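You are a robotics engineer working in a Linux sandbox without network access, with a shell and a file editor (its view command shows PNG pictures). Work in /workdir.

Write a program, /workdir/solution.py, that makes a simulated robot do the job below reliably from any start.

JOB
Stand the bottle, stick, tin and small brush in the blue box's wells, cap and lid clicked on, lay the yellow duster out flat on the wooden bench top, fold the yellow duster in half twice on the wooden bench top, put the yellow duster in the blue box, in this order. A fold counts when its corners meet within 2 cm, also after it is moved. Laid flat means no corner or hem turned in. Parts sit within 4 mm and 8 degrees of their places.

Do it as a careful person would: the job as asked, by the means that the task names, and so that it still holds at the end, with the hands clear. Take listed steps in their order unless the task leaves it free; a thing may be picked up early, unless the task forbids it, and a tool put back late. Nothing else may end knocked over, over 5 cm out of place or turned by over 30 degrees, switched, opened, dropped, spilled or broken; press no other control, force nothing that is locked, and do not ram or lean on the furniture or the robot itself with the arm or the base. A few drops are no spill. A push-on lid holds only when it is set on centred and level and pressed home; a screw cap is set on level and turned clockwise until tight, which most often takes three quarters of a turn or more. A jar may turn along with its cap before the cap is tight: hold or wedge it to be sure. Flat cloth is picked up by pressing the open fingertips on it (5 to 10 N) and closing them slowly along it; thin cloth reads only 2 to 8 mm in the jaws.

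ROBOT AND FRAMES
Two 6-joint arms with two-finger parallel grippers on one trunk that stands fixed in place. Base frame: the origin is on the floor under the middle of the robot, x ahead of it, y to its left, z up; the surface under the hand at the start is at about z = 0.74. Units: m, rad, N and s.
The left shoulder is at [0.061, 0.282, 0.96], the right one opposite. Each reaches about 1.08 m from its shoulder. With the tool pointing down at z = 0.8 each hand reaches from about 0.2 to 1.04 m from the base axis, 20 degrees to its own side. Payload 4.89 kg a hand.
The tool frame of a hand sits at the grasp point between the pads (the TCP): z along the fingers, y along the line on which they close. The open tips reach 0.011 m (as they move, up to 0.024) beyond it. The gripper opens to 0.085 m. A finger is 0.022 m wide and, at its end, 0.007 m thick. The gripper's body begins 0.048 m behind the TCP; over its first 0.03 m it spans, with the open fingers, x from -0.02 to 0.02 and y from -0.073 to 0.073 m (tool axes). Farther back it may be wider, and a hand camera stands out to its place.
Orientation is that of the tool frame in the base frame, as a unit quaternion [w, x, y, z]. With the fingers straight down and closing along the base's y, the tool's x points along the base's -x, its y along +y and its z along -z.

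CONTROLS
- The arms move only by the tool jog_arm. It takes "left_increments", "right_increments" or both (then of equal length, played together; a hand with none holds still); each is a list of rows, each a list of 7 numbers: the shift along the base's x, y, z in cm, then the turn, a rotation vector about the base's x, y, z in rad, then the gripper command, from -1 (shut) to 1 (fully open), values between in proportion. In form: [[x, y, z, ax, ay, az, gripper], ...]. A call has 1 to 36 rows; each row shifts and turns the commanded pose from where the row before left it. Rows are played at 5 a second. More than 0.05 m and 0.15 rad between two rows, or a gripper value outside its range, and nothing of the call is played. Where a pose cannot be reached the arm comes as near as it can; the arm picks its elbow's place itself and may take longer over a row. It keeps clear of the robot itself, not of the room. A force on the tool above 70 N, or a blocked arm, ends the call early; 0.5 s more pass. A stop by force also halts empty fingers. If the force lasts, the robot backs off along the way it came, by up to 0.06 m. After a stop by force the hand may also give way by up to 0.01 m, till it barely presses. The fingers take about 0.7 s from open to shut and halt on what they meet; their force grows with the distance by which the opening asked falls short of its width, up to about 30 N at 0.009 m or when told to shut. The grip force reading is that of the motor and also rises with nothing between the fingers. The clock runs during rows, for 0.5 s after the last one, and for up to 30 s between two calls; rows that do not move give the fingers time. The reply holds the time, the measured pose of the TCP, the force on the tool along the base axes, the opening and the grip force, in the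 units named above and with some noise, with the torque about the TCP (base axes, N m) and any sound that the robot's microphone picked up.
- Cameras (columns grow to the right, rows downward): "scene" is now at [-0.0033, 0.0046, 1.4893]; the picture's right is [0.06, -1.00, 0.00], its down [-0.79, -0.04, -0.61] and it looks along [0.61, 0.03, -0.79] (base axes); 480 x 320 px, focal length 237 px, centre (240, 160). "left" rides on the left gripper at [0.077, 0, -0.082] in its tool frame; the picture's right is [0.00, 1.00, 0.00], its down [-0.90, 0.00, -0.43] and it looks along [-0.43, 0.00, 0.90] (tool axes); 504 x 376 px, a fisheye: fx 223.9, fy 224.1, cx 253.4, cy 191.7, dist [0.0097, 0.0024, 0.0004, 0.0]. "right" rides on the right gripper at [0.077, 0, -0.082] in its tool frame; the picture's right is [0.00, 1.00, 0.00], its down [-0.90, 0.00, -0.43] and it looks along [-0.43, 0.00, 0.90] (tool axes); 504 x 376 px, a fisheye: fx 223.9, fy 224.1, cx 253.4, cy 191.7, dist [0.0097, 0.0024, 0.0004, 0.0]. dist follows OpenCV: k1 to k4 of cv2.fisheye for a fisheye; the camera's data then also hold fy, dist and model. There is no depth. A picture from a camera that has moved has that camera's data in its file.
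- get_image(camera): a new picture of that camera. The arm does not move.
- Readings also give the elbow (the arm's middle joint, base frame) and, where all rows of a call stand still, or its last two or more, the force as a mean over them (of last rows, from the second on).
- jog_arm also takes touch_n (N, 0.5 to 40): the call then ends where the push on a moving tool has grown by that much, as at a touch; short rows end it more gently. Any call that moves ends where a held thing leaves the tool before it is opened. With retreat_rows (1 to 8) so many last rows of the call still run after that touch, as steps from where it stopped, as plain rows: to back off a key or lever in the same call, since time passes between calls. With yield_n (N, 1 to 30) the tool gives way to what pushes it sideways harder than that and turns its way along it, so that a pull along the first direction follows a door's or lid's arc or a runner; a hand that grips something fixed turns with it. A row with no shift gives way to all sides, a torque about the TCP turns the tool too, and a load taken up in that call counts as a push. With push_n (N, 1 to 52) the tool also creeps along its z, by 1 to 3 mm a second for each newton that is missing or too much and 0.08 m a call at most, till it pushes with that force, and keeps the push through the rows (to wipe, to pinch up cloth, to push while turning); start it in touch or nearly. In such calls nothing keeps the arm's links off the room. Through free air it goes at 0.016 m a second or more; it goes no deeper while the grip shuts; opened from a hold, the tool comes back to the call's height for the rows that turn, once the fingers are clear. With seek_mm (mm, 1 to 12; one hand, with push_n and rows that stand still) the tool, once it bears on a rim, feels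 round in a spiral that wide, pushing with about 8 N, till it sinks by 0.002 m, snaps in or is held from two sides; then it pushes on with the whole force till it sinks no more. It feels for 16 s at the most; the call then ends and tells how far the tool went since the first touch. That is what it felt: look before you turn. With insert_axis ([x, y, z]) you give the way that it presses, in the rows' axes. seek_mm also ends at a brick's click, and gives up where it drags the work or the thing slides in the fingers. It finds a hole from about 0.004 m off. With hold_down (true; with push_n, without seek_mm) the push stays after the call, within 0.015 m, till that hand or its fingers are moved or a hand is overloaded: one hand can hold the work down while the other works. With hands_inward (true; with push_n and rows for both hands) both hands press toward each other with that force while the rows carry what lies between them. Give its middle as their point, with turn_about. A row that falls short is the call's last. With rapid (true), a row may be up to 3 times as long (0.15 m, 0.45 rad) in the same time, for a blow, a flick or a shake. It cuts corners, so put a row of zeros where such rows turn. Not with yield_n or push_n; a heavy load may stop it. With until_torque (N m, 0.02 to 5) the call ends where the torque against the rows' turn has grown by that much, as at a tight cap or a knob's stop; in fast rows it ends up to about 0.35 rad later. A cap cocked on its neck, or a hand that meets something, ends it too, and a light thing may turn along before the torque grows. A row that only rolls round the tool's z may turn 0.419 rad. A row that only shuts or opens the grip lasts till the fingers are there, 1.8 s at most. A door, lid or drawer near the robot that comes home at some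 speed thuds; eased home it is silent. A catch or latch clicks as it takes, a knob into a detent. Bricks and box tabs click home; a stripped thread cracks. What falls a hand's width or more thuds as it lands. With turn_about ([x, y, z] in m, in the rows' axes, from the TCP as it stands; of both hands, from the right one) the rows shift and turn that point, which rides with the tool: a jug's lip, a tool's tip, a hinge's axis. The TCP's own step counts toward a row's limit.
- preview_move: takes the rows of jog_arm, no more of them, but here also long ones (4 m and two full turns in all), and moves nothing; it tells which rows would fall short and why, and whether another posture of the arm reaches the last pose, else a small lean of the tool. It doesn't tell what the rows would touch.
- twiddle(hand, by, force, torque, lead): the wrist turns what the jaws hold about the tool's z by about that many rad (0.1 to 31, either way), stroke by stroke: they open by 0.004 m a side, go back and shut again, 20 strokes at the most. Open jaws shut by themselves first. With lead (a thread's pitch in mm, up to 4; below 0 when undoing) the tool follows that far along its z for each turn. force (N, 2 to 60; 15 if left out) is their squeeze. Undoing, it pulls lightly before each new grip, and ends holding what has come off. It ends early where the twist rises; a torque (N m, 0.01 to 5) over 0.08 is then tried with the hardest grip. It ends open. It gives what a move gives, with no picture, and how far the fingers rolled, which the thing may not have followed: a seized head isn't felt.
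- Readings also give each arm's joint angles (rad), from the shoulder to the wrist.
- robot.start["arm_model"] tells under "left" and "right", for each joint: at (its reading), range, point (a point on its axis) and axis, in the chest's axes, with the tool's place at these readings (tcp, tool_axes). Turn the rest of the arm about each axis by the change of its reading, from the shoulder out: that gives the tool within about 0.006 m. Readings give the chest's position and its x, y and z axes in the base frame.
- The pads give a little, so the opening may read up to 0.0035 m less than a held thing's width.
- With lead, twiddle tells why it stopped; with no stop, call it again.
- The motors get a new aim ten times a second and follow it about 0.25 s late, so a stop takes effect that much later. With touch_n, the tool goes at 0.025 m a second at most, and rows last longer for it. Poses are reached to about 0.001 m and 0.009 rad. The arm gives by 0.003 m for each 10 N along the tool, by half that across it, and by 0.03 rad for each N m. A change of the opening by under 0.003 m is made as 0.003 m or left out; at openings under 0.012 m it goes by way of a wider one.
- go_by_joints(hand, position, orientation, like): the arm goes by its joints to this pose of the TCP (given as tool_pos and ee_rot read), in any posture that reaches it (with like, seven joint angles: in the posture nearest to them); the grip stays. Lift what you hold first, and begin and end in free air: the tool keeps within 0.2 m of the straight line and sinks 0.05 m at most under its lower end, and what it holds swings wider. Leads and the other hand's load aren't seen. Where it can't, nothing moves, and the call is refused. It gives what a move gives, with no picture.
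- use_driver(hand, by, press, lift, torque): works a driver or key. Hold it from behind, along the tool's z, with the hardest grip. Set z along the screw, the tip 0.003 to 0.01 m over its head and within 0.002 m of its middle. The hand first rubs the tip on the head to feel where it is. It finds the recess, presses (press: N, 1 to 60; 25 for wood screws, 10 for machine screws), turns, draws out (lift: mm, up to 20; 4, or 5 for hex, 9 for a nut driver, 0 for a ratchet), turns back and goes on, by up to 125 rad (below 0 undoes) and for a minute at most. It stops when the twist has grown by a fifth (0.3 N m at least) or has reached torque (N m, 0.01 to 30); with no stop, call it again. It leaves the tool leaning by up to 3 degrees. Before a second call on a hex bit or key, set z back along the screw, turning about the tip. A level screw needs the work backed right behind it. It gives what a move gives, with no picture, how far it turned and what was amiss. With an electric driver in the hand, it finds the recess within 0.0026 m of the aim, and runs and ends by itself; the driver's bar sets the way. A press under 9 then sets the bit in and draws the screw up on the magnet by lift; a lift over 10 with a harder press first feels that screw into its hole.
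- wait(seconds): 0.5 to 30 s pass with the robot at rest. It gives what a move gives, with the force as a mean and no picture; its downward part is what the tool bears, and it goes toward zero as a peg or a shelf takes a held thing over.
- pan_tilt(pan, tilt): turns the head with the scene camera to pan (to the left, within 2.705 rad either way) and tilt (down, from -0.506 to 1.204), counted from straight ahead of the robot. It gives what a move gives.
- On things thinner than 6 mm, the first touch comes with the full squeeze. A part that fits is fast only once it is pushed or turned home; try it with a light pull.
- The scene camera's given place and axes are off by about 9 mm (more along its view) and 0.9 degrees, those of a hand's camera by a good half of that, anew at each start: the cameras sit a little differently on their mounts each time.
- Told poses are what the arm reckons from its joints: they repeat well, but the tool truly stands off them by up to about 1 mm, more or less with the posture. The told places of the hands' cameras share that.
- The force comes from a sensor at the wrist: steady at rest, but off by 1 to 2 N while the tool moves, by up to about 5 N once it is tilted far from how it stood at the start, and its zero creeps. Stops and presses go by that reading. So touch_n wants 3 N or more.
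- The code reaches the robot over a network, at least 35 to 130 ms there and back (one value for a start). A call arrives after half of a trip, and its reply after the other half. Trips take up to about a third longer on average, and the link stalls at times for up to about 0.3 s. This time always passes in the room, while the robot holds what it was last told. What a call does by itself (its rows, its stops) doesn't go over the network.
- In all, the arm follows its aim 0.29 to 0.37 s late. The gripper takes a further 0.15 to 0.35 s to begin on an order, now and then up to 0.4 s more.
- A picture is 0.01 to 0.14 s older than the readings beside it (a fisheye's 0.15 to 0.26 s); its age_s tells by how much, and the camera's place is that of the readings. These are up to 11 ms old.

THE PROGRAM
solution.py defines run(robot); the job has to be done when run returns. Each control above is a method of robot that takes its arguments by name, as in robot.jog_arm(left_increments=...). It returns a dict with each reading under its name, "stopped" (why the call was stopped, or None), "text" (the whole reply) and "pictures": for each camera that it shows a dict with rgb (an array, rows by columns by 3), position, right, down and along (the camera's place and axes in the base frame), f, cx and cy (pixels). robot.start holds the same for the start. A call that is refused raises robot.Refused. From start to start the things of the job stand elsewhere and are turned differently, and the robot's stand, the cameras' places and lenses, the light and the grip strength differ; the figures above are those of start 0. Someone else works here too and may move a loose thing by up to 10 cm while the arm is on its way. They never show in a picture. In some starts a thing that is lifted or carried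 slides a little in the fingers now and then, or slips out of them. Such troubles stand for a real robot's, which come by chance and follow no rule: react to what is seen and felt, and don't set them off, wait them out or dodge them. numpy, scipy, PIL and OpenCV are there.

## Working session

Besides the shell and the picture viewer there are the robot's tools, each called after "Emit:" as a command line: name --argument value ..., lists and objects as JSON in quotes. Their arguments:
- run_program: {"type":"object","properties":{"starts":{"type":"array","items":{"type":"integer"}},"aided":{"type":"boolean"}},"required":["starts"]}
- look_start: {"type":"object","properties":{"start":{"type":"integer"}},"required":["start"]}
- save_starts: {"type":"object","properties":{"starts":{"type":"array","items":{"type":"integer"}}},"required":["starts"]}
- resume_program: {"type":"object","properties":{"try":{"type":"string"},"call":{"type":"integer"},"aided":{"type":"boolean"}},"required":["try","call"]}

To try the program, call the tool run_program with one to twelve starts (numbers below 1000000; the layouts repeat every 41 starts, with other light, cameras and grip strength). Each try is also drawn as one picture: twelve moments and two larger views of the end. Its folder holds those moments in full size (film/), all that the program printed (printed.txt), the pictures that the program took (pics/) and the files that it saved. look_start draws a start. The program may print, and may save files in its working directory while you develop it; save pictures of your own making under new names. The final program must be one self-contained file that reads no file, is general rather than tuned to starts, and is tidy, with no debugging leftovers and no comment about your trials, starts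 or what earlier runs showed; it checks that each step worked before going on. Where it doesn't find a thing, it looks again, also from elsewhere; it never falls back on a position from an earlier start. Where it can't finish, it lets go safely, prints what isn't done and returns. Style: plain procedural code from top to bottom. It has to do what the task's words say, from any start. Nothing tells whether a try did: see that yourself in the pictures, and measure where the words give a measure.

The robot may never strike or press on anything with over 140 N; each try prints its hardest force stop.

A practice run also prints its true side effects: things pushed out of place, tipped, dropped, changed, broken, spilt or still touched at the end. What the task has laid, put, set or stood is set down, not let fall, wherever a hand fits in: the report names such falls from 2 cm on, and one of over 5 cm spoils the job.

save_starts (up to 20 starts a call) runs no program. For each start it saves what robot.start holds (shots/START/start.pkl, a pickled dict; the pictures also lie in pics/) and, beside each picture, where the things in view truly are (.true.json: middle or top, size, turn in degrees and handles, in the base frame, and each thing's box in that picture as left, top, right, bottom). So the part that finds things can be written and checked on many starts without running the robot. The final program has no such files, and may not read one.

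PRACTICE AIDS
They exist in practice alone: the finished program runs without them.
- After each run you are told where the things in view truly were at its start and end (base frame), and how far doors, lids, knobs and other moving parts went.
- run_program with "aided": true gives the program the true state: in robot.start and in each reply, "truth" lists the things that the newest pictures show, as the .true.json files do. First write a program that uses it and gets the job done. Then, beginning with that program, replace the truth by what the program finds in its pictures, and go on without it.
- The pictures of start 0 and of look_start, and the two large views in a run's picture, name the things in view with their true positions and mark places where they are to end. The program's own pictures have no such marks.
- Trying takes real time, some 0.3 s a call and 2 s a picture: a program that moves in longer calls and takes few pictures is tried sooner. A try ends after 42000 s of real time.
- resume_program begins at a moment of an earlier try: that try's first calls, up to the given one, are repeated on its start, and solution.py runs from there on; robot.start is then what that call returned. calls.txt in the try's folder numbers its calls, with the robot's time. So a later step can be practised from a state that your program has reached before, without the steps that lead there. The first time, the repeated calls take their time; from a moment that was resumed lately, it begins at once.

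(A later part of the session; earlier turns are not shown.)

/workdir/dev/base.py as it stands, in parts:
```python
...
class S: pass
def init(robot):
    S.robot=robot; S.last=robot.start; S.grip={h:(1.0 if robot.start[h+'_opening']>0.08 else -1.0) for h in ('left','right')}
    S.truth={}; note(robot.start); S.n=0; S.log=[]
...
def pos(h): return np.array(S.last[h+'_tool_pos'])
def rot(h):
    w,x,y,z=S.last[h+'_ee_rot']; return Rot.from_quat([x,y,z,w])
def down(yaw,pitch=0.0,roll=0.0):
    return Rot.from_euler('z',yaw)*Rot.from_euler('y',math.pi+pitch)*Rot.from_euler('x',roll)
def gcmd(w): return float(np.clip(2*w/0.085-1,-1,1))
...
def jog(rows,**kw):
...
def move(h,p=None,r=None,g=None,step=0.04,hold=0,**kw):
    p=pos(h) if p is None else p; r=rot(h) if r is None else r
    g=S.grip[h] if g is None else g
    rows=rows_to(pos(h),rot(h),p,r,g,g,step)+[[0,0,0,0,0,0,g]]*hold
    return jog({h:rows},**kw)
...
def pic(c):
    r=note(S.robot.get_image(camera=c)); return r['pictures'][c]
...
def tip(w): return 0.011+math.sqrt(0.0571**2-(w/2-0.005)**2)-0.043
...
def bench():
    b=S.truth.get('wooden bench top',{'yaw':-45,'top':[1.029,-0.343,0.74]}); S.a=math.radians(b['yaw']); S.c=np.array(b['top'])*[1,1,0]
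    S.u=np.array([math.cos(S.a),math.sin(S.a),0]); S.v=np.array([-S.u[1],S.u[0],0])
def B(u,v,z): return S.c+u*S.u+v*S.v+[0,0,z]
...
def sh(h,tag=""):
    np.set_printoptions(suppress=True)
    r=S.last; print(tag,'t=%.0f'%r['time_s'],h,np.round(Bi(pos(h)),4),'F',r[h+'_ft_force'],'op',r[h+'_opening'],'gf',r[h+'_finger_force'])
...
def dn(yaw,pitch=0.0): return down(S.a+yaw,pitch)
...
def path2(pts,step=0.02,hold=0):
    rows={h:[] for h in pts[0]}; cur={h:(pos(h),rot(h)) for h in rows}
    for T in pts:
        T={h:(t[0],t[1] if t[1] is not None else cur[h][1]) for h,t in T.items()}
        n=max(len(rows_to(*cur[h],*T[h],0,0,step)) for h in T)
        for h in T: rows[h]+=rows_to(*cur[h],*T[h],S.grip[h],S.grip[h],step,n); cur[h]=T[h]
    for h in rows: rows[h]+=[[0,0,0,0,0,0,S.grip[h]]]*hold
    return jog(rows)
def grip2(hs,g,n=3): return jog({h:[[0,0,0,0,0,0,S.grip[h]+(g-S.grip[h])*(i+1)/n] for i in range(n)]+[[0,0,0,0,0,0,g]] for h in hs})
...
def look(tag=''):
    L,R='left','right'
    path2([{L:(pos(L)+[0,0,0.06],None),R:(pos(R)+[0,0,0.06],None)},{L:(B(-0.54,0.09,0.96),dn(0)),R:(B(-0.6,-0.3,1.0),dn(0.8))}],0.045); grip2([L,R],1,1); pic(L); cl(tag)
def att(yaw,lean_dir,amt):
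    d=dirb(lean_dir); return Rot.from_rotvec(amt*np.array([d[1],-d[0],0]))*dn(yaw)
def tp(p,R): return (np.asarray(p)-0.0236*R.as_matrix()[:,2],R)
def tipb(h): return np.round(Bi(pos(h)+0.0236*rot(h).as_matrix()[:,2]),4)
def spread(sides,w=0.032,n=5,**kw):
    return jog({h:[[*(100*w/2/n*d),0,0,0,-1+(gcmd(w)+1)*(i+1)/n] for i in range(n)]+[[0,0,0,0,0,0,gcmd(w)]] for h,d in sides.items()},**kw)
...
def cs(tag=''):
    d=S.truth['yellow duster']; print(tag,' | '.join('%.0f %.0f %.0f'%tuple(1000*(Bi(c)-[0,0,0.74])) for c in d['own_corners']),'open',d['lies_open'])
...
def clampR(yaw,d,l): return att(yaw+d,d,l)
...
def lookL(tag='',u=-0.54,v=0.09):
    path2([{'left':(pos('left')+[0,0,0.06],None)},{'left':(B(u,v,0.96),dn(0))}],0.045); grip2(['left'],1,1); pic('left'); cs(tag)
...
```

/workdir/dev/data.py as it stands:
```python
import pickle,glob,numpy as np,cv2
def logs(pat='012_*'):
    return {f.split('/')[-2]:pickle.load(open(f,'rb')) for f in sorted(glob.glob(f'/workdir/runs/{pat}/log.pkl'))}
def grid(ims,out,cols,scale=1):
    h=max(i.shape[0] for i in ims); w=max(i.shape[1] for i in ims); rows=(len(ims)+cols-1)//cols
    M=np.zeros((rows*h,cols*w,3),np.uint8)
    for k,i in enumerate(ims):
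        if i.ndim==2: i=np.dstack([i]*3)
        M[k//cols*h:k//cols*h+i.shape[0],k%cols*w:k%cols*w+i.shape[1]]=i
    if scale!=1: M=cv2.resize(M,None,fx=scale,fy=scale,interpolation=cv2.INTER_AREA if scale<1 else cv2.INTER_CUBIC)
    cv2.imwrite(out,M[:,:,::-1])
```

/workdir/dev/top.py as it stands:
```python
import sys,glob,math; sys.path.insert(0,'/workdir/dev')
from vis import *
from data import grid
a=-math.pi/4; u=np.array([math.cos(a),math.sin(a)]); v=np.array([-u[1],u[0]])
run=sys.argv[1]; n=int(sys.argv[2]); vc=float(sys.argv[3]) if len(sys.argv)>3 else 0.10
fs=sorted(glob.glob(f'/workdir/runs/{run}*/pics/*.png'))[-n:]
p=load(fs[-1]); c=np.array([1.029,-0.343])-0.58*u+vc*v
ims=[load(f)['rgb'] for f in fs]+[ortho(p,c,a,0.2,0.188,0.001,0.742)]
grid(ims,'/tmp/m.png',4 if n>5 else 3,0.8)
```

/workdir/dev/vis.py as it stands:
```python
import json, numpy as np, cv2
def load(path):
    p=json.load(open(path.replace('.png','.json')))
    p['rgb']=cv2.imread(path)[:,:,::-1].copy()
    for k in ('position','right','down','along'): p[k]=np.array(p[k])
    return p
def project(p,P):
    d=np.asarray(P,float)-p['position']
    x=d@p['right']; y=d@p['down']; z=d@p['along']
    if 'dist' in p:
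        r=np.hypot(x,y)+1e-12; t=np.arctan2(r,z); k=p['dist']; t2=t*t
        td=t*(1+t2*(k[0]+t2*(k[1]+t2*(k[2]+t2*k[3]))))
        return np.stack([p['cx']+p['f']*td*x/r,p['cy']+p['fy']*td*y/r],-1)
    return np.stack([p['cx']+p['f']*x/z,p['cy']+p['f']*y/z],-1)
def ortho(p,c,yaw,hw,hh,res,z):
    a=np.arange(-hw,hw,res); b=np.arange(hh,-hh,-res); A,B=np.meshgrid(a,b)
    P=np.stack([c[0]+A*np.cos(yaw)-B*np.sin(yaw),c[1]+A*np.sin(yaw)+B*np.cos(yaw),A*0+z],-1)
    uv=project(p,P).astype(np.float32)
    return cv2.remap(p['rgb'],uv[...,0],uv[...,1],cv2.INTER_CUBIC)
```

View /tmp/m.png

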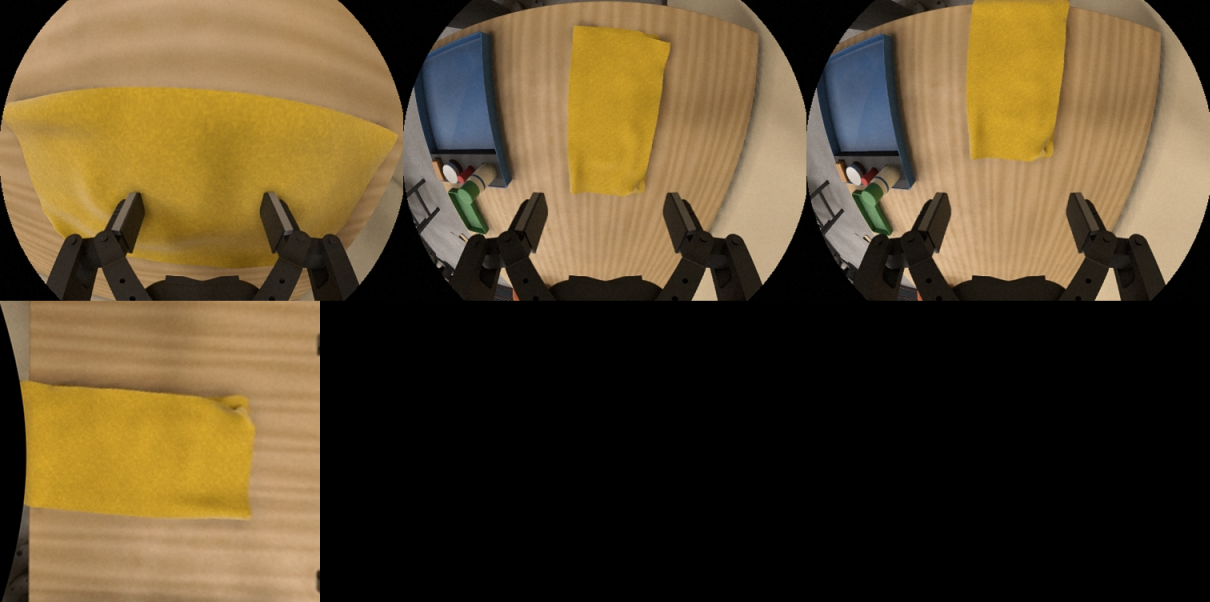

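```bash
cd /workdir
cat > dev/c23.py <<'E'

def run(robot):
    init(robot); pic('scene'); bench(); cs('start')
    L='left'; l=1.25; U=-0.749; V=0.115
    S.grip[L]=gcmd(0.06); R0=clampR(-1.571,0,l)
    path2([{L:tp(B(-0.74,V,0.90),att(-1.2,0,0.4))},{L:tp(B(-0.79,V,0.79),R0)}],0.04)
    path2([{L:tp(B(-0.79,V,0.74),R0)},{L:tp(B(U,V,0.737),R0)}],0.02,hold=1); pic(L)
    jog({L:[[0,0,0.1,0,0,0,gcmd(w)] for w in (0.045,0.03,0.016)]+[[0,0,0,0,0,0,-1]]}); pic(L); sh(L); cs('clamped')
    def P(k,z,a): return {L:tp(B(U+k*(-0.465-0.035-U),V-0.015*k,z),Rot.from_rotvec(a*S.v)*R0)}
    path2([P(0.05,0.78,0.5),P(0.2,0.815,0.9),P(0.5,0.83,l)],0.02,hold=1); pic(L); cs('mid')
    path2([P(0.8,0.80,l),P(0.95,0.77,l),P(1,0.754,l)],0.02,hold=1); pic(L); cs('end'); print(tipb(L))
    spread({L:S.u},0.05,3); pic(L); cs('open')
    lookL('fold2')
E
cat dev/base.py dev/c23.py > solution.py; tail -1 runs/033_start13/calls.txt
```

```text
232 354.5 s get_image
```

Emit:
resume_program --try "033_start13" --call 232 --aided true

```text
start 13: the program ran to its end; ended at 377 s after 15 calls; force stops 0; side effects: none; picture: runs/034_start13/film.png
truly, at the start (base frame, m): cleaner bottle middle [0.48, 0.116, 0.79], turned -97.0 degrees; filler stick middle [0.649, -0.08, 0.769], turned 32.0 degrees; wax tin middle [0.769, 0.101, 0.759], turned 51.0 degrees; seam brush middle [0.683, -0.026, 0.757], turned 1.0 degrees; bottle cap middle [0.552, 0.162, 0.753], turned -112.0 degrees; tin lid middle [0.771, -0.266, 0.745], turned -127.0 degrees; yellow duster middle [0.631, 0.104, 0.757], its own corners [[0.654, 0.16, 0.75], [0.726, 0.146, 0.744], [0.559, 0.045, 0.741], [0.534, 0.107, 0.741]], 26% lying open; wooden bench top top [1.029, -0.343, 0.74], turned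 -45.0 degrees; blue box top [0.436, -0.082, 0.744], turned -45.0 degrees; green tray middle [0.601, -0.361, 0.752], turned -45.0 degrees; care kit box middle [0.463, -0.11, 0.756], turned -45.0 degrees
truly, at the end (base frame, m): cleaner bottle middle [0.601, -0.133, 0.804], turned -7.0 degrees; filler stick middle [0.564, -0.169, 0.783], turned 123.0 degrees; wax tin middle [0.526, -0.208, 0.773], turned 52.0 degrees; seam brush middle [0.483, -0.251, 0.771], turned -45.0 degrees; bottle cap middle [0.601, -0.133, 0.846], turned -24.0 degrees; tin lid middle [0.526, -0.208, 0.79], turned -32.0 degrees; yellow duster middle [0.705, 0.133, 0.747], its own corners [[0.815, 0.112, 0.741], [0.702, 0.25, 0.741], [0.815, 0.103, 0.757], [0.811, 0.102, 0.741]], 31% lying open; wooden bench top top [1.029, -0.343, 0.74], turned -45.0 degrees; blue box top [0.436, -0.082, 0.744], turned -45.0 degrees; care kit box middle [0.463, -0.11, 0.756], turned -45.0 degrees; green tray middle [0.601, -0.361, 0.752], turned -45.0 degrees
start -473 170 1 | -766 176 -10 | -765 191 -7 | -477 159 2 open 0.48
 t=363 left [-0.7716  0.1154  0.7466] F [-0.1, 3.2, 2.7] op 0.0101 gf 39.5
clamped -473 170 1 | -767 173 -11 | -770 189 -3 | -477 159 2 open 0.48
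mid -473 170 1 | -728 183 5 | -632 180 109 | -477 159 2 open 0.39
end -473 170 1 | -653 192 1 | -477 163 30 | -470 161 1 open 0.31
[-0.5     0.0998  0.7541]
open -473 170 1 | -651 188 1 | -467 164 17 | -469 161 1 open 0.31
fold2 -473 170 1 | -651 188 1 | -467 164 17 | -469 161 1 open 0.31
```

```bash
cd /workdir && python3 dev/top.py 034 6
```

```text
(no output)
```

View /tmp/m.png

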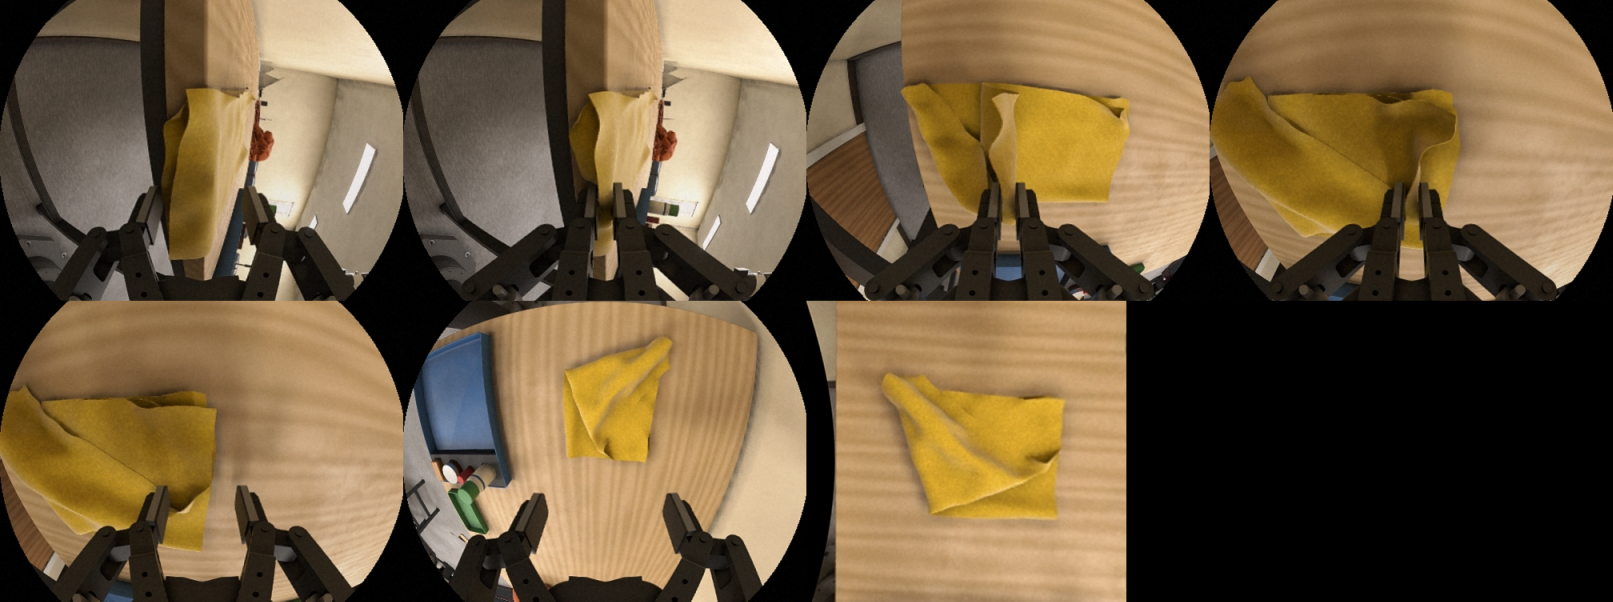

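```bash
cd /workdir
python3 - <<'E'
import sys,glob; sys.path.insert(0,'dev')
from vis import *
from data import grid
import cv2
fs=sorted(glob.glob('runs/030_start13/pics/*.png'))
a=-math.pi/4; u=np.array([math.cos(a),math.sin(a)]); v=np.array([-u[1],u[0]])
c=np.array([1.029,-0.343])-0.57*u+0.11*v
o=ortho(load(fs[-1]),c,a,0.2,0.2,0.0005,0.742)
g=cv2.cvtColor(o,cv2.COLOR_RGB2GRAY).astype(np.float32); g=cv2.GaussianBlur(g,(0,0),2)
g=np.clip((g-np.median(g[300:500,300:500]))*5+128,0,255).astype(np.uint8)
f2=sorted(glob.glob('runs/034_start13/pics/*.png'))
z=cv2.resize(load(f2[-6])['rgb'][90:350,140:400],(800,800),interpolation=cv2.INTER_CUBIC)
cv2.imwrite('/tmp/m.png',np.hstack([np.dstack([g]*3)[:800,:800],z[...,::-1]]))
E
```

```text
Traceback (most recent call last):
  File "<stdin>", line 6, in <module>
NameError: name 'math' is not defined. Did you forget to import 'math'?
```

View /tmp/m.png

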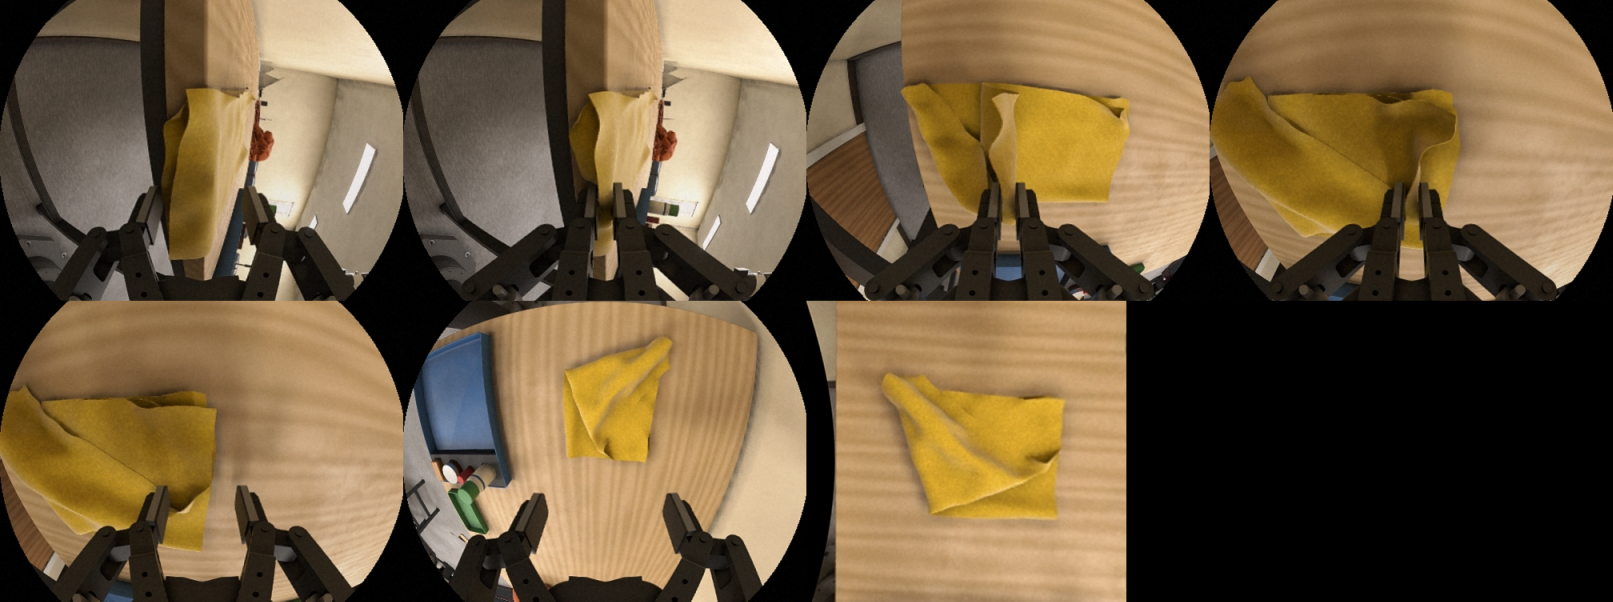

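```bash
cd /workdir && python3 - <<'E'
import sys,glob,math; sys.path.insert(0,'dev')
from vis import *
from data import grid
import cv2
fs=sorted(glob.glob('runs/030_start13/pics/*.png'))
a=-math.pi/4; u=np.array([math.cos(a),math.sin(a)]); v=np.array([-u[1],u[0]])
c=np.array([1.029,-0.343])-0.57*u+0.11*v
o=ortho(load(fs[-1]),c,a,0.2,0.2,0.0007,0.742)
g=cv2.cvtColor(o,cv2.COLOR_RGB2GRAY).astype(np.float32); g=cv2.GaussianBlur(g,(0,0),1.5)
g=np.clip((g-np.median(g[200:400,200:400]))*4+128,0,255).astype(np.uint8)
f2=sorted(glob.glob('runs/034_start13/pics/*.png'))
z=cv2.resize(load(f2[-6])['rgb'][90:350,140:400],(570,570),interpolation=cv2.INTER_CUBIC)
cv2.imwrite('/tmp/m2.png',np.hstack([np.dstack([g]*3)[:570,:570],z[...,::-1]]))
E
```

```text
(no output)
```

View /tmp/m2.png

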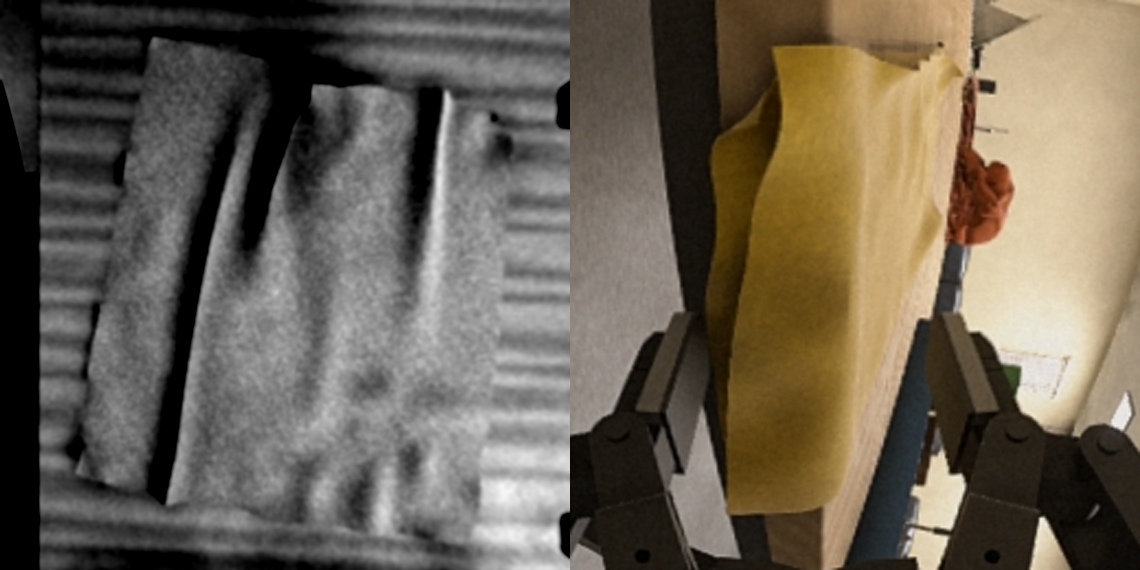

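```bash
cd /workdir && cat >> dev/base.py <<'E'
def prev(T):
    rows={h:[[*map(float,100*(t[0]-pos(h))),*map(float,(t[1]*rot(h).inv()).as_rotvec()),S.grip[h]]] for h,t in T.items()}
    t=S.robot.preview_move(**{h+'_increments':v for h,v in rows.items()})['text']
    return 'fall short' not in t,t
E
cat > dev/c24.py <<'E'

def run(robot):
    init(robot); pic('scene'); bench(); cs('start')
    L,R='left','right'; Y={L:-1.571,R:1.571}; V={L:0.155,R:0.05}; U=-0.750
    S.grip={L:gcmd(0.05),R:gcmd(0.05)}
    path2([{L:tp(B(-0.74,0.2,0.90),att(-1.2,0,0.4)),R:tp(B(-0.74,-0.02,0.90),att(1.4,0.3,0.4))}],0.04)
    for lL,dL in [(1.3,0),(1.3,-0.25),(1.0,0),(1.0,-0.25)]:
        out=''
        for lR,dR in [(1.1,0),(0.9,0),(1.1,0.3),(0.9,0.3),(0.9,0.5),(0.7,0.3),(0.7,0.5),(0.4,0.5),(0.3,1.2)]:
            ok,t=prev({L:tp(B(U,V[L],0.738),clampR(Y[L],dL,lL)),R:tp(B(U,V[R],0.738),clampR(Y[R],dR,lR))})
            out+=' (%.1f,%.1f)%s'%(lR,dR,'ok' if ok else 'NO')
        print(lL,dL,out)
    print(t[:600])
E
cat dev/base.py dev/c24.py > solution.py
```

```text
(no output)
```

Emit:
resume_program --try "033_start13" --call 232 --aided true

```text
start 13: the program ran to its end; ended at 360 s after 38 calls; force stops 0; side effects: none; picture: runs/035_start13/film.png
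truly, at the start (base frame, m): cleaner bottle middle [0.48, 0.116, 0.79], turned -97.0 degrees; filler stick middle [0.649, -0.08, 0.769], turned 32.0 degrees; wax tin middle [0.769, 0.101, 0.759], turned 51.0 degrees; seam brush middle [0.683, -0.026, 0.757], turned 1.0 degrees; bottle cap middle [0.552, 0.162, 0.753], turned -112.0 degrees; tin lid middle [0.771, -0.266, 0.745], turned -127.0 degrees; yellow duster middle [0.631, 0.104, 0.757], its own corners [[0.654, 0.16, 0.75], [0.726, 0.146, 0.744], [0.559, 0.045, 0.741], [0.534, 0.107, 0.741]], 26% lying open; wooden bench top top [1.029, -0.343, 0.74], turned -45.0 degrees; blue box top [0.436, -0.082, 0.744], turned -45.0 degrees; green tray middle [0.601, -0.361, 0.752], turned -45.0 degrees; care kit box middle [0.463, -0.11, 0.756], turned -45.0 degrees
truly, at the end (base frame, m): cleaner bottle middle [0.601, -0.133, 0.804], turned -7.0 degrees; filler stick middle [0.564, -0.169, 0.783], turned 123.0 degrees; wax tin middle [0.526, -0.208, 0.773], turned 52.0 degrees; seam brush middle [0.483, -0.251, 0.771], turned -45.0 degrees; bottle cap middle [0.601, -0.133, 0.846], turned -24.0 degrees; tin lid middle [0.526, -0.208, 0.79], turned -32.0 degrees; yellow duster middle [0.66, 0.173, 0.74], its own corners [[0.815, 0.112, 0.741], [0.612, 0.323, 0.73], [0.623, 0.333, 0.733], [0.804, 0.107, 0.742]], 48% lying open; wooden bench top top [1.029, -0.343, 0.74], turned -45.0 degrees; blue box top [0.436, -0.082, 0.744], turned -45.0 degrees; care kit box middle [0.463, -0.11, 0.756], turned -45.0 degrees
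start -473 170 1 | -766 176 -10 | -765 191 -7 | -477 159 2 open 0.48
1.3 0  (1.1,0.0)ok (0.9,0.0)ok (1.1,0.3)ok (0.9,0.3)ok (0.9,0.5)ok (0.7,0.3)ok (0.7,0.5)ok (0.4,0.5)ok (0.3,1.2)ok
1.3 -0.25  (1.1,0.0)NO (0.9,0.0)NO (1.1,0.3)NO (0.9,0.3)NO (0.9,0.5)NO (0.7,0.3)NO (0.7,0.5)NO (0.4,0.5)NO (0.3,1.2)NO
1.0 0  (1.1,0.0)NO (0.9,0.0)ok (1.1,0.3)ok (0.9,0.3)ok (0.9,0.5)ok (0.7,0.3)ok (0.7,0.5)ok (0.4,0.5)ok (0.3,1.2)ok
1.0 -0.25  (1.1,0.0)NO (0.9,0.0)NO (1.1,0.3)ok (0.9,0.3)ok (0.9,0.5)ok (0.7,0.3)ok (0.7,0.5)ok (0.4,0.5)ok (0.3,1.2)ok
every row is in reach
```

```bash
cd /workdir && cat >> dev/base.py <<'E'
def low(u,v,z,R,w):
    """TCP pose that puts the lower finger's inner tip edge at (u,v,z)"""
    M=R.as_matrix(); y=M[:,1]*np.sign(M[2,1])
    return (B(u,v,z)+w/2*y-(tip(w)-0.0008)*M[:,2],R)
def scoop(V,R0,E=-0.748,w=0.07):
    for h in V: S.grip[h]=gcmd(w)
    P=lambda du,z:{h:low(E+du,V[h],z,R0[h],w) for h in V}
    path2([P(-0.05,0.76),P(-0.05,0.70)],0.04)
    path2([P(-0.002,0.70),P(-0.002,0.712),P(-0.007,0.722),P(-0.014,0.734),P(-0.003,0.738)],0.012,hold=1)
    for h in V: pic(h)
    rows={h:[] for h in V}
    for h in V:
        p=pos(h)
        for b in (0.056,0.042,0.028,0.014,0.0):
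            q=low(E-0.003,V[h],0.740,R0[h],b)[0]; rows[h]+=[[0,0,0.01,0,0,0,gcmd(b)],[*(100*(q-p)-[0,0,0.01]),0,0,0,gcmd(b)]]; p=q
        rows[h]+=[[0,0,0,0,0,0,-1]]
    jog(rows)
    for h in V: pic(h); sh(h)
E
cat > dev/c25.py <<'E'

def run(robot):
    init(robot); pic('scene'); bench(); cs('start')
    L,R='left','right'; Y={L:-1.571,R:1.571}; V={L:0.155,R:0.055}; U=-0.751
    S.grip={L:gcmd(0.07),R:gcmd(0.07)}
    l={L:1.3,R:1.1}; d={L:0,R:0.25}; R0={h:clampR(Y[h],d[h],l[h]) for h in V}
    path2([{L:tp(B(-0.74,0.2,0.90),att(-1.2,0,0.4)),R:tp(B(-0.74,-0.02,0.90),att(1.4,0.3,0.4))}],0.04)
    scoop(V,R0); cs('clamped')
    R1={L:att(Y[L],0,0),R:att(Y[R],1.571,0.3)}
    from scipy.spatial.transform import Slerp
    SL={h:Slerp([0,1],Rot.concatenate([R0[h],R1[h]])) for h in V}
    def P(k,z,a): return {h:tp(B(U+k*(-0.468-0.03-U),V[h]-0.015*k,z),SL[h](a)) for h in V}
    path2([P(0.05,0.775,0.35),P(0.2,0.81,0.7),P(0.5,0.825,1)],0.02,hold=1); pic(L); cs('mid')
    path2([P(0.8,0.80,1),P(0.95,0.77,1),P(1,0.755,1)],0.02,hold=1); pic(L); cs('end'); print(tipb(L))
    grip2([L,R],gcmd(0.06),1); pic(L); cs('open')
    look('fold2')
E
cat dev/base.py dev/c25.py > solution.py
```

```text
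(no output)
```

Emit:
resume_program --try "033_start13" --call 232 --aided true

```text
start 13: the program ran to its end; ended at 382 s after 18 calls; force stops 1, the hardest at 72 N; side effects: none; picture: runs/036_start13/film.png
truly, at the start (base frame, m): cleaner bottle middle [0.48, 0.116, 0.79], turned -97.0 degrees; filler stick middle [0.649, -0.08, 0.769], turned 32.0 degrees; wax tin middle [0.769, 0.101, 0.759], turned 51.0 degrees; seam brush middle [0.683, -0.026, 0.757], turned 1.0 degrees; bottle cap middle [0.552, 0.162, 0.753], turned -112.0 degrees; tin lid middle [0.771, -0.266, 0.745], turned -127.0 degrees; yellow duster middle [0.631, 0.104, 0.757], its own corners [[0.654, 0.16, 0.75], [0.726, 0.146, 0.744], [0.559, 0.045, 0.741], [0.534, 0.107, 0.741]], 26% lying open; wooden bench top top [1.029, -0.343, 0.74], turned -45.0 degrees; blue box top [0.436, -0.082, 0.744], turned -45.0 degrees; green tray middle [0.601, -0.361, 0.752], turned -45.0 degrees; care kit box middle [0.463, -0.11, 0.756], turned -45.0 degrees
truly, at the end (base frame, m): cleaner bottle middle [0.601, -0.133, 0.804], turned -7.0 degrees; filler stick middle [0.564, -0.169, 0.783], turned 123.0 degrees; wax tin middle [0.526, -0.208, 0.773], turned 52.0 degrees; seam brush middle [0.483, -0.251, 0.771], turned -45.0 degrees; bottle cap middle [0.601, -0.133, 0.846], turned -24.0 degrees; tin lid middle [0.526, -0.208, 0.79], turned -32.0 degrees; yellow duster middle [0.717, 0.104, 0.745], its own corners [[0.814, 0.114, 0.741], [0.808, 0.108, 0.751], [0.82, 0.111, 0.754], [0.815, 0.101, 0.741]], 24% lying open; wooden bench top top [1.029, -0.343, 0.74], turned -45.0 degrees; blue box top [0.436, -0.082, 0.744], turned -45.0 degrees; care kit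 box middle [0.463, -0.11, 0.756], turned -45.0 degrees; green tray middle [0.601, -0.361, 0.752], turned -45.0 degrees
start -473 170 1 | -766 176 -10 | -765 191 -7 | -477 159 2 open 0.48
STOP stopped in row 1 (right hand): the force on the tool passed its limit at 72 N (the readings are from after the
 t=368 left [-0.7605  0.1539  0.7749] F [0.8, 2.7, 4.1] op 0.0563 gf 0.0
 t=368 right [-0.7542  0.0526  0.7458] F [-0.1, 8.7, -6.3] op 0.057 gf 4.6
clamped -473 170 1 | -761 170 20 | -764 189 22 | -477 159 2 open 0.48
mid -474 170 1 | -624 162 94 | -629 179 100 | -479 160 2 open 0.31
end -475 171 1 | -499 154 24 | -499 172 29 | -468 160 1 open 0.23
[-0.4986  0.1398  0.7547]
open -475 171 1 | -475 163 12 | -469 172 15 | -465 163 1 open 0.24
fold2 -0.475 0.171 0.741 | -0.475 0.163 0.751 | -0.469 0.173 0.754 | -0.465 0.163 0.741 open 0.24 top 0.773
```

```bash
cd /workdir && python3 dev/top.py 036 7
```

```text
(no output)
```

View /tmp/m.png

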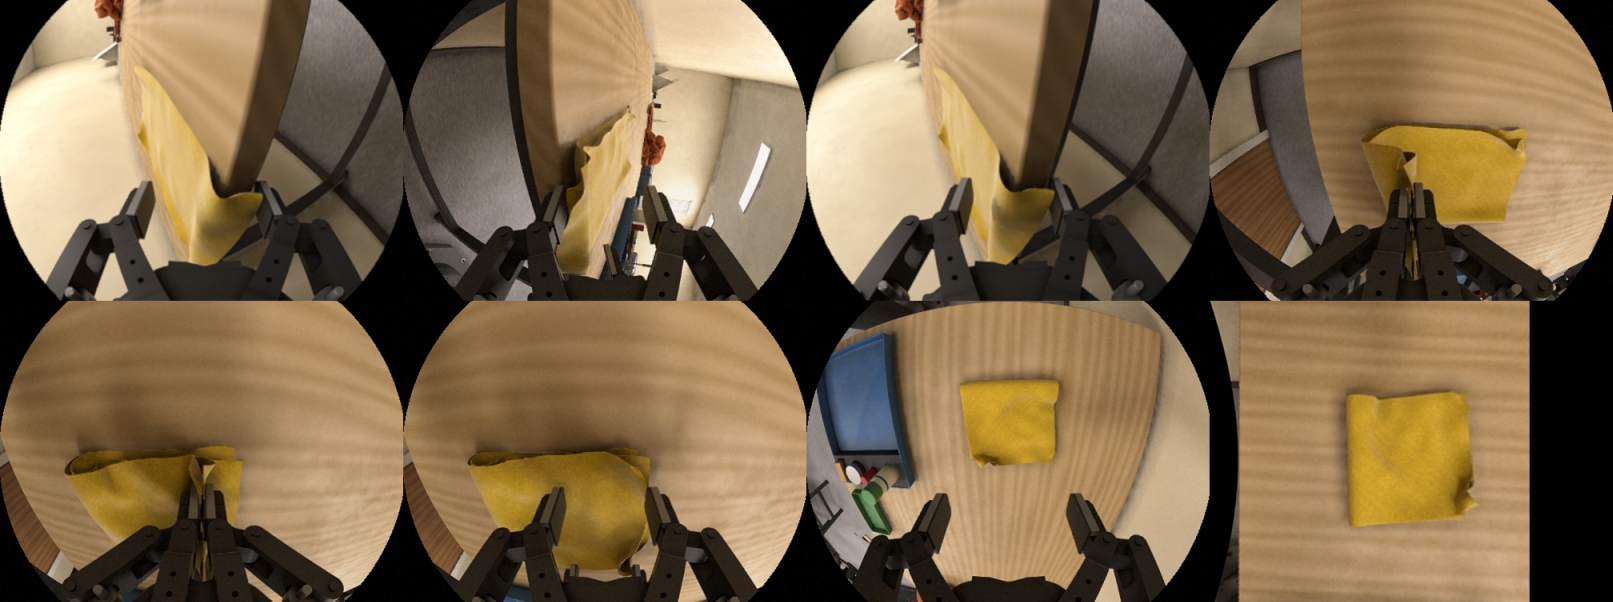

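```bash
cd /workdir
cat > dev/c26.py <<'E'

def run(robot):
    init(robot); pic('scene'); bench(); cs('start')
    L='left'; Y=-1.571; V=0.105; us=-0.622; w=0.055; bite=0.022
    S.grip[L]=g=gcmd(w); c=us+bite-w/2
    path2([{L:(B(c,V,0.84),dn(Y))},{L:(B(c,V,0.74+tip(w)+0.02),dn(Y))}],0.04); pic(L)
    jog({L:[[0,0,-0.4,0,0,0,g]]*7},touch_n=4); sh(L)
    ws=list(np.linspace(w,0.014,6))+[0.0]
    jog({L:[[0,0,0,0,0,0,g]]*3+[[*(50*(a-b)*S.u),0,0,0,gcmd(b)] for a,b in zip(ws,ws[1:])]+[[0,0,0,0,0,0,-1]]*3},push_n=6); sh(L); pic(L); cs('pinched')
    T=lambda u,v,z,l=0:{L:tp(B(u,v,z),att(Y,0,l))}
    path2([T(-0.59,V,0.79),T(-0.56,V,0.86),T(-0.56,V,0.92)],0.02,hold=1); pic(L); cs('hang')
    path2([T(-0.56,-0.235,0.92)],0.025,hold=2); pic(L); cs('over')
    path2([T(-0.53,-0.235,0.90),T(-0.535,-0.235,0.87),T(-0.58,-0.235,0.84,0.1),T(-0.63,-0.235,0.80,0.2),T(-0.66,-0.235,0.758,0.3)],0.015,hold=1); pic(L); cs('down')
    grip2([L],gcmd(0.045),1); pic(L); cs('open')
    lookL('box',-0.56,-0.235)
E
cat dev/base.py dev/c26.py > solution.py; tail -1 runs/036_start13/calls.txt
```

```text
250 382.2 s get_image
```

Emit:
resume_program --try "036_start13" --call 250 --aided true

```text
start 13: the program ran to its end; ended at 403 s after 17 calls; force stops 1, the hardest at 72 N; side effects: none; picture: runs/037_start13/film.png
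truly, at the start (base frame, m): cleaner bottle middle [0.48, 0.116, 0.79], turned -97.0 degrees; filler stick middle [0.649, -0.08, 0.769], turned 32.0 degrees; wax tin middle [0.769, 0.101, 0.759], turned 51.0 degrees; seam brush middle [0.683, -0.026, 0.757], turned 1.0 degrees; bottle cap middle [0.552, 0.162, 0.753], turned -112.0 degrees; tin lid middle [0.771, -0.266, 0.745], turned -127.0 degrees; yellow duster middle [0.631, 0.104, 0.757], its own corners [[0.654, 0.16, 0.75], [0.726, 0.146, 0.744], [0.559, 0.045, 0.741], [0.534, 0.107, 0.741]], 26% lying open; wooden bench top top [1.029, -0.343, 0.74], turned -45.0 degrees; blue box top [0.436, -0.082, 0.744], turned -45.0 degrees; green tray middle [0.601, -0.361, 0.752], turned -45.0 degrees; care kit box middle [0.463, -0.11, 0.756], turned -45.0 degrees
truly, at the end (base frame, m): cleaner bottle middle [0.601, -0.133, 0.804], turned -7.0 degrees; filler stick middle [0.564, -0.169, 0.783], turned 123.0 degrees; wax tin middle [0.526, -0.208, 0.773], turned 52.0 degrees; seam brush middle [0.483, -0.251, 0.771], turned -45.0 degrees; bottle cap middle [0.601, -0.133, 0.846], turned -24.0 degrees; tin lid middle [0.526, -0.208, 0.79], turned -32.0 degrees; yellow duster middle [0.485, -0.108, 0.761], its own corners [[0.519, -0.036, 0.745], [0.52, -0.071, 0.744], [0.528, -0.056, 0.745], [0.523, -0.059, 0.745]], 20% lying open; wooden bench top top [1.029, -0.343, 0.74], turned -45.0 degrees; blue box top [0.436, -0.082, 0.744], turned -45.0 degrees; care kit box middle [0.463, -0.11, 0.756], turned -45.0 degrees; green tray middle [0.601, -0.361, 0.752], turned -45.0 degrees
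start -475 171 1 | -475 163 11 | -469 173 14 | -465 163 1 open 0.24
 t=388 left [-0.6276  0.1054  0.7643] F [-0.1, 0.0, -0.3] op 0.0553 gf 0.1
 t=391 left [-0.6008  0.1052  0.7664] F [-1.8, 1.5, 6.6] op 0.0024 gf 43.8
pinched -476 172 1 | -475 161 11 | -468 170 14 | -466 163 2 open 0.23
hang -578 175 42 | -552 158 47 | -549 169 37 | -566 167 37 open 0.07
SHORT left hand  row 14 (row 14: the arm would meet the other arm; short by 0.018 m and 0.0 rad)
over -578 -146 45 | -552 -163 50 | -549 -151 41 | -566 -154 40 open 0.07
SHORT left hand  row 1 (row 1: the arm would meet the other arm; short by 0.014 m and 0.0 rad)
down -579 -146 44 | -552 -163 50 | -549 -152 41 | -566 -155 40 open 0.07
open -578 -144 5 | -552 -168 4 | -557 -151 5 | -559 -157 5 open 0.2
SHORT left hand  row 2 (row 2: the arm would meet the other arm; short by 0.027 m and 0.0 rad)
box -578 -144 5 | -552 -168 4 | -557 -151 5 | -559 -157 5 open 0.2
```

```bash
cd /workdir && python3 dev/top.py 037 7 -0.2
```

```text
(no output)
```

View /tmp/m.png

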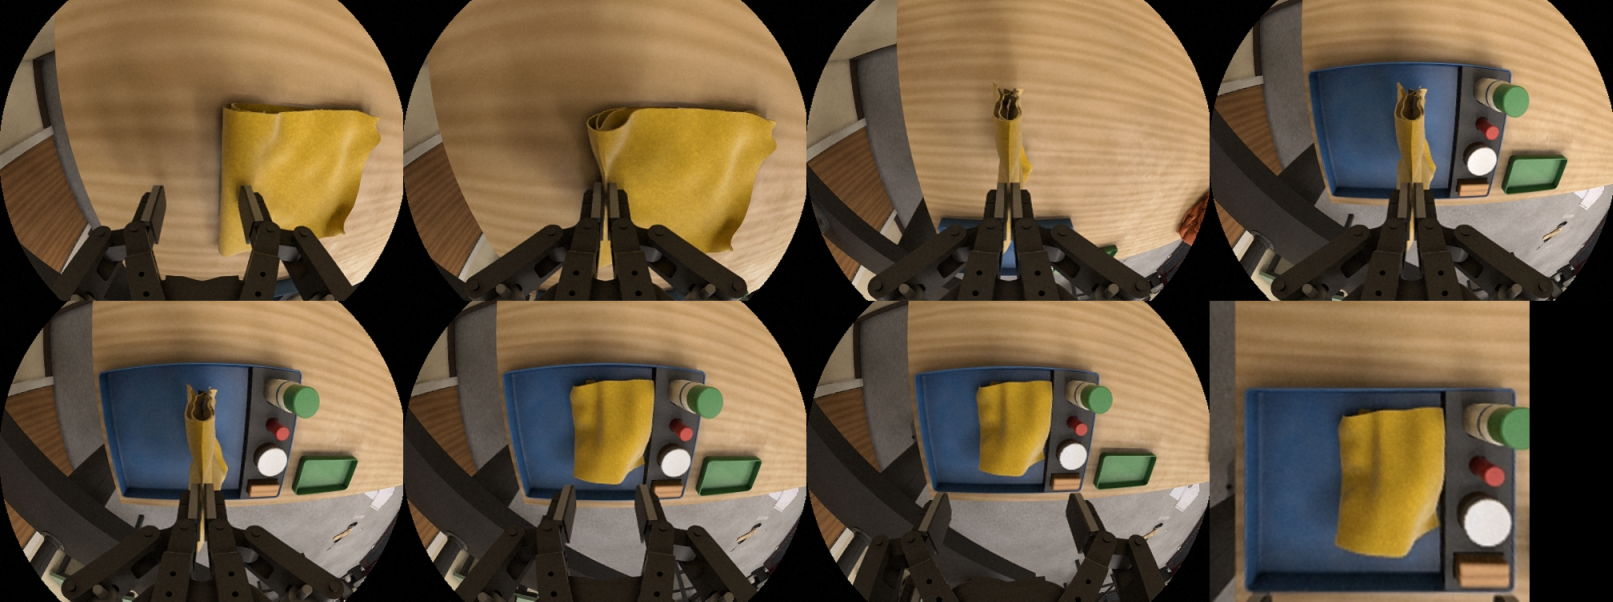

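```bash
cd /workdir && python3 - <<'E'
s=open('dev/c26.py').read()
s=s.replace("    S.grip[L]=g=gcmd(w);","    move('right',np.array([0.42,-0.5,1.02]),down(0))\n    S.grip[L]=g=gcmd(w);")
open('dev/c26.py','w').write(s)
E
cat dev/base.py dev/c26.py > solution.py
```

```text
(no output)
```

Emit:
resume_program --try "036_start13" --call 250 --aided true

```text
start 13: the program ran to its end; ended at 413 s after 18 calls; force stops 0; side effects: none; picture: runs/038_start13/film.png
truly, at the start (base frame, m): cleaner bottle middle [0.48, 0.116, 0.79], turned -97.0 degrees; filler stick middle [0.649, -0.08, 0.769], turned 32.0 degrees; wax tin middle [0.769, 0.101, 0.759], turned 51.0 degrees; seam brush middle [0.683, -0.026, 0.757], turned 1.0 degrees; bottle cap middle [0.552, 0.162, 0.753], turned -112.0 degrees; tin lid middle [0.771, -0.266, 0.745], turned -127.0 degrees; yellow duster middle [0.631, 0.104, 0.757], its own corners [[0.654, 0.16, 0.75], [0.726, 0.146, 0.744], [0.559, 0.045, 0.741], [0.534, 0.107, 0.741]], 26% lying open; wooden bench top top [1.029, -0.343, 0.74], turned -45.0 degrees; blue box top [0.436, -0.082, 0.744], turned -45.0 degrees; green tray middle [0.601, -0.361, 0.752], turned -45.0 degrees; care kit box middle [0.463, -0.11, 0.756], turned -45.0 degrees
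truly, at the end (base frame, m): cleaner bottle middle [0.601, -0.133, 0.804], turned -7.0 degrees; filler stick middle [0.564, -0.169, 0.783], turned 123.0 degrees; wax tin middle [0.526, -0.208, 0.773], turned 52.0 degrees; seam brush middle [0.483, -0.251, 0.771], turned -45.0 degrees; bottle cap middle [0.601, -0.133, 0.846], turned -24.0 degrees; tin lid middle [0.526, -0.208, 0.79], turned -32.0 degrees; yellow duster middle [0.431, -0.092, 0.749], its own corners [[0.526, -0.074, 0.745], [0.528, -0.098, 0.748], [0.535, -0.088, 0.753], [0.53, -0.09, 0.747]], 26% lying open; wooden bench top top [1.029, -0.343, 0.74], turned -45.0 degrees; blue box top [0.436, -0.082, 0.744], turned -45.0 degrees; care kit box middle [0.463, -0.11, 0.756], turned -45.0 degrees; green tray middle [0.601, -0.361, 0.752], turned -45.0 degrees
start -475 171 1 | -475 163 11 | -469 173 14 | -465 163 1 open 0.24
 t=390 left [-0.6276  0.1051  0.7639] F [-0.2, 0.5, -0.1] op 0.0553 gf 0.1
 t=394 left [-0.6009  0.1054  0.7666] F [-1.8, 2.2, 7.2] op 0.0024 gf 43.7
pinched -476 172 1 | -475 161 11 | -468 171 13 | -466 163 2 open 0.24
hang -576 175 42 | -549 158 47 | -546 167 37 | -563 165 38 open 0.07
over -578 -164 43 | -549 -182 48 | -547 -170 39 | -564 -173 38 open 0.07
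down -546 -165 5 | -528 -181 8 | -530 -170 13 | -532 -174 6 open 0.25
open -546 -165 5 | -528 -181 8 | -530 -169 13 | -532 -174 7 open 0.26
box -546 -165 5 | -528 -181 8 | -530 -169 13 | -532 -174 7 open 0.26
```

```bash
cd /workdir && python3 dev/top.py 038 3 -0.2
```

```text
(no output)
```

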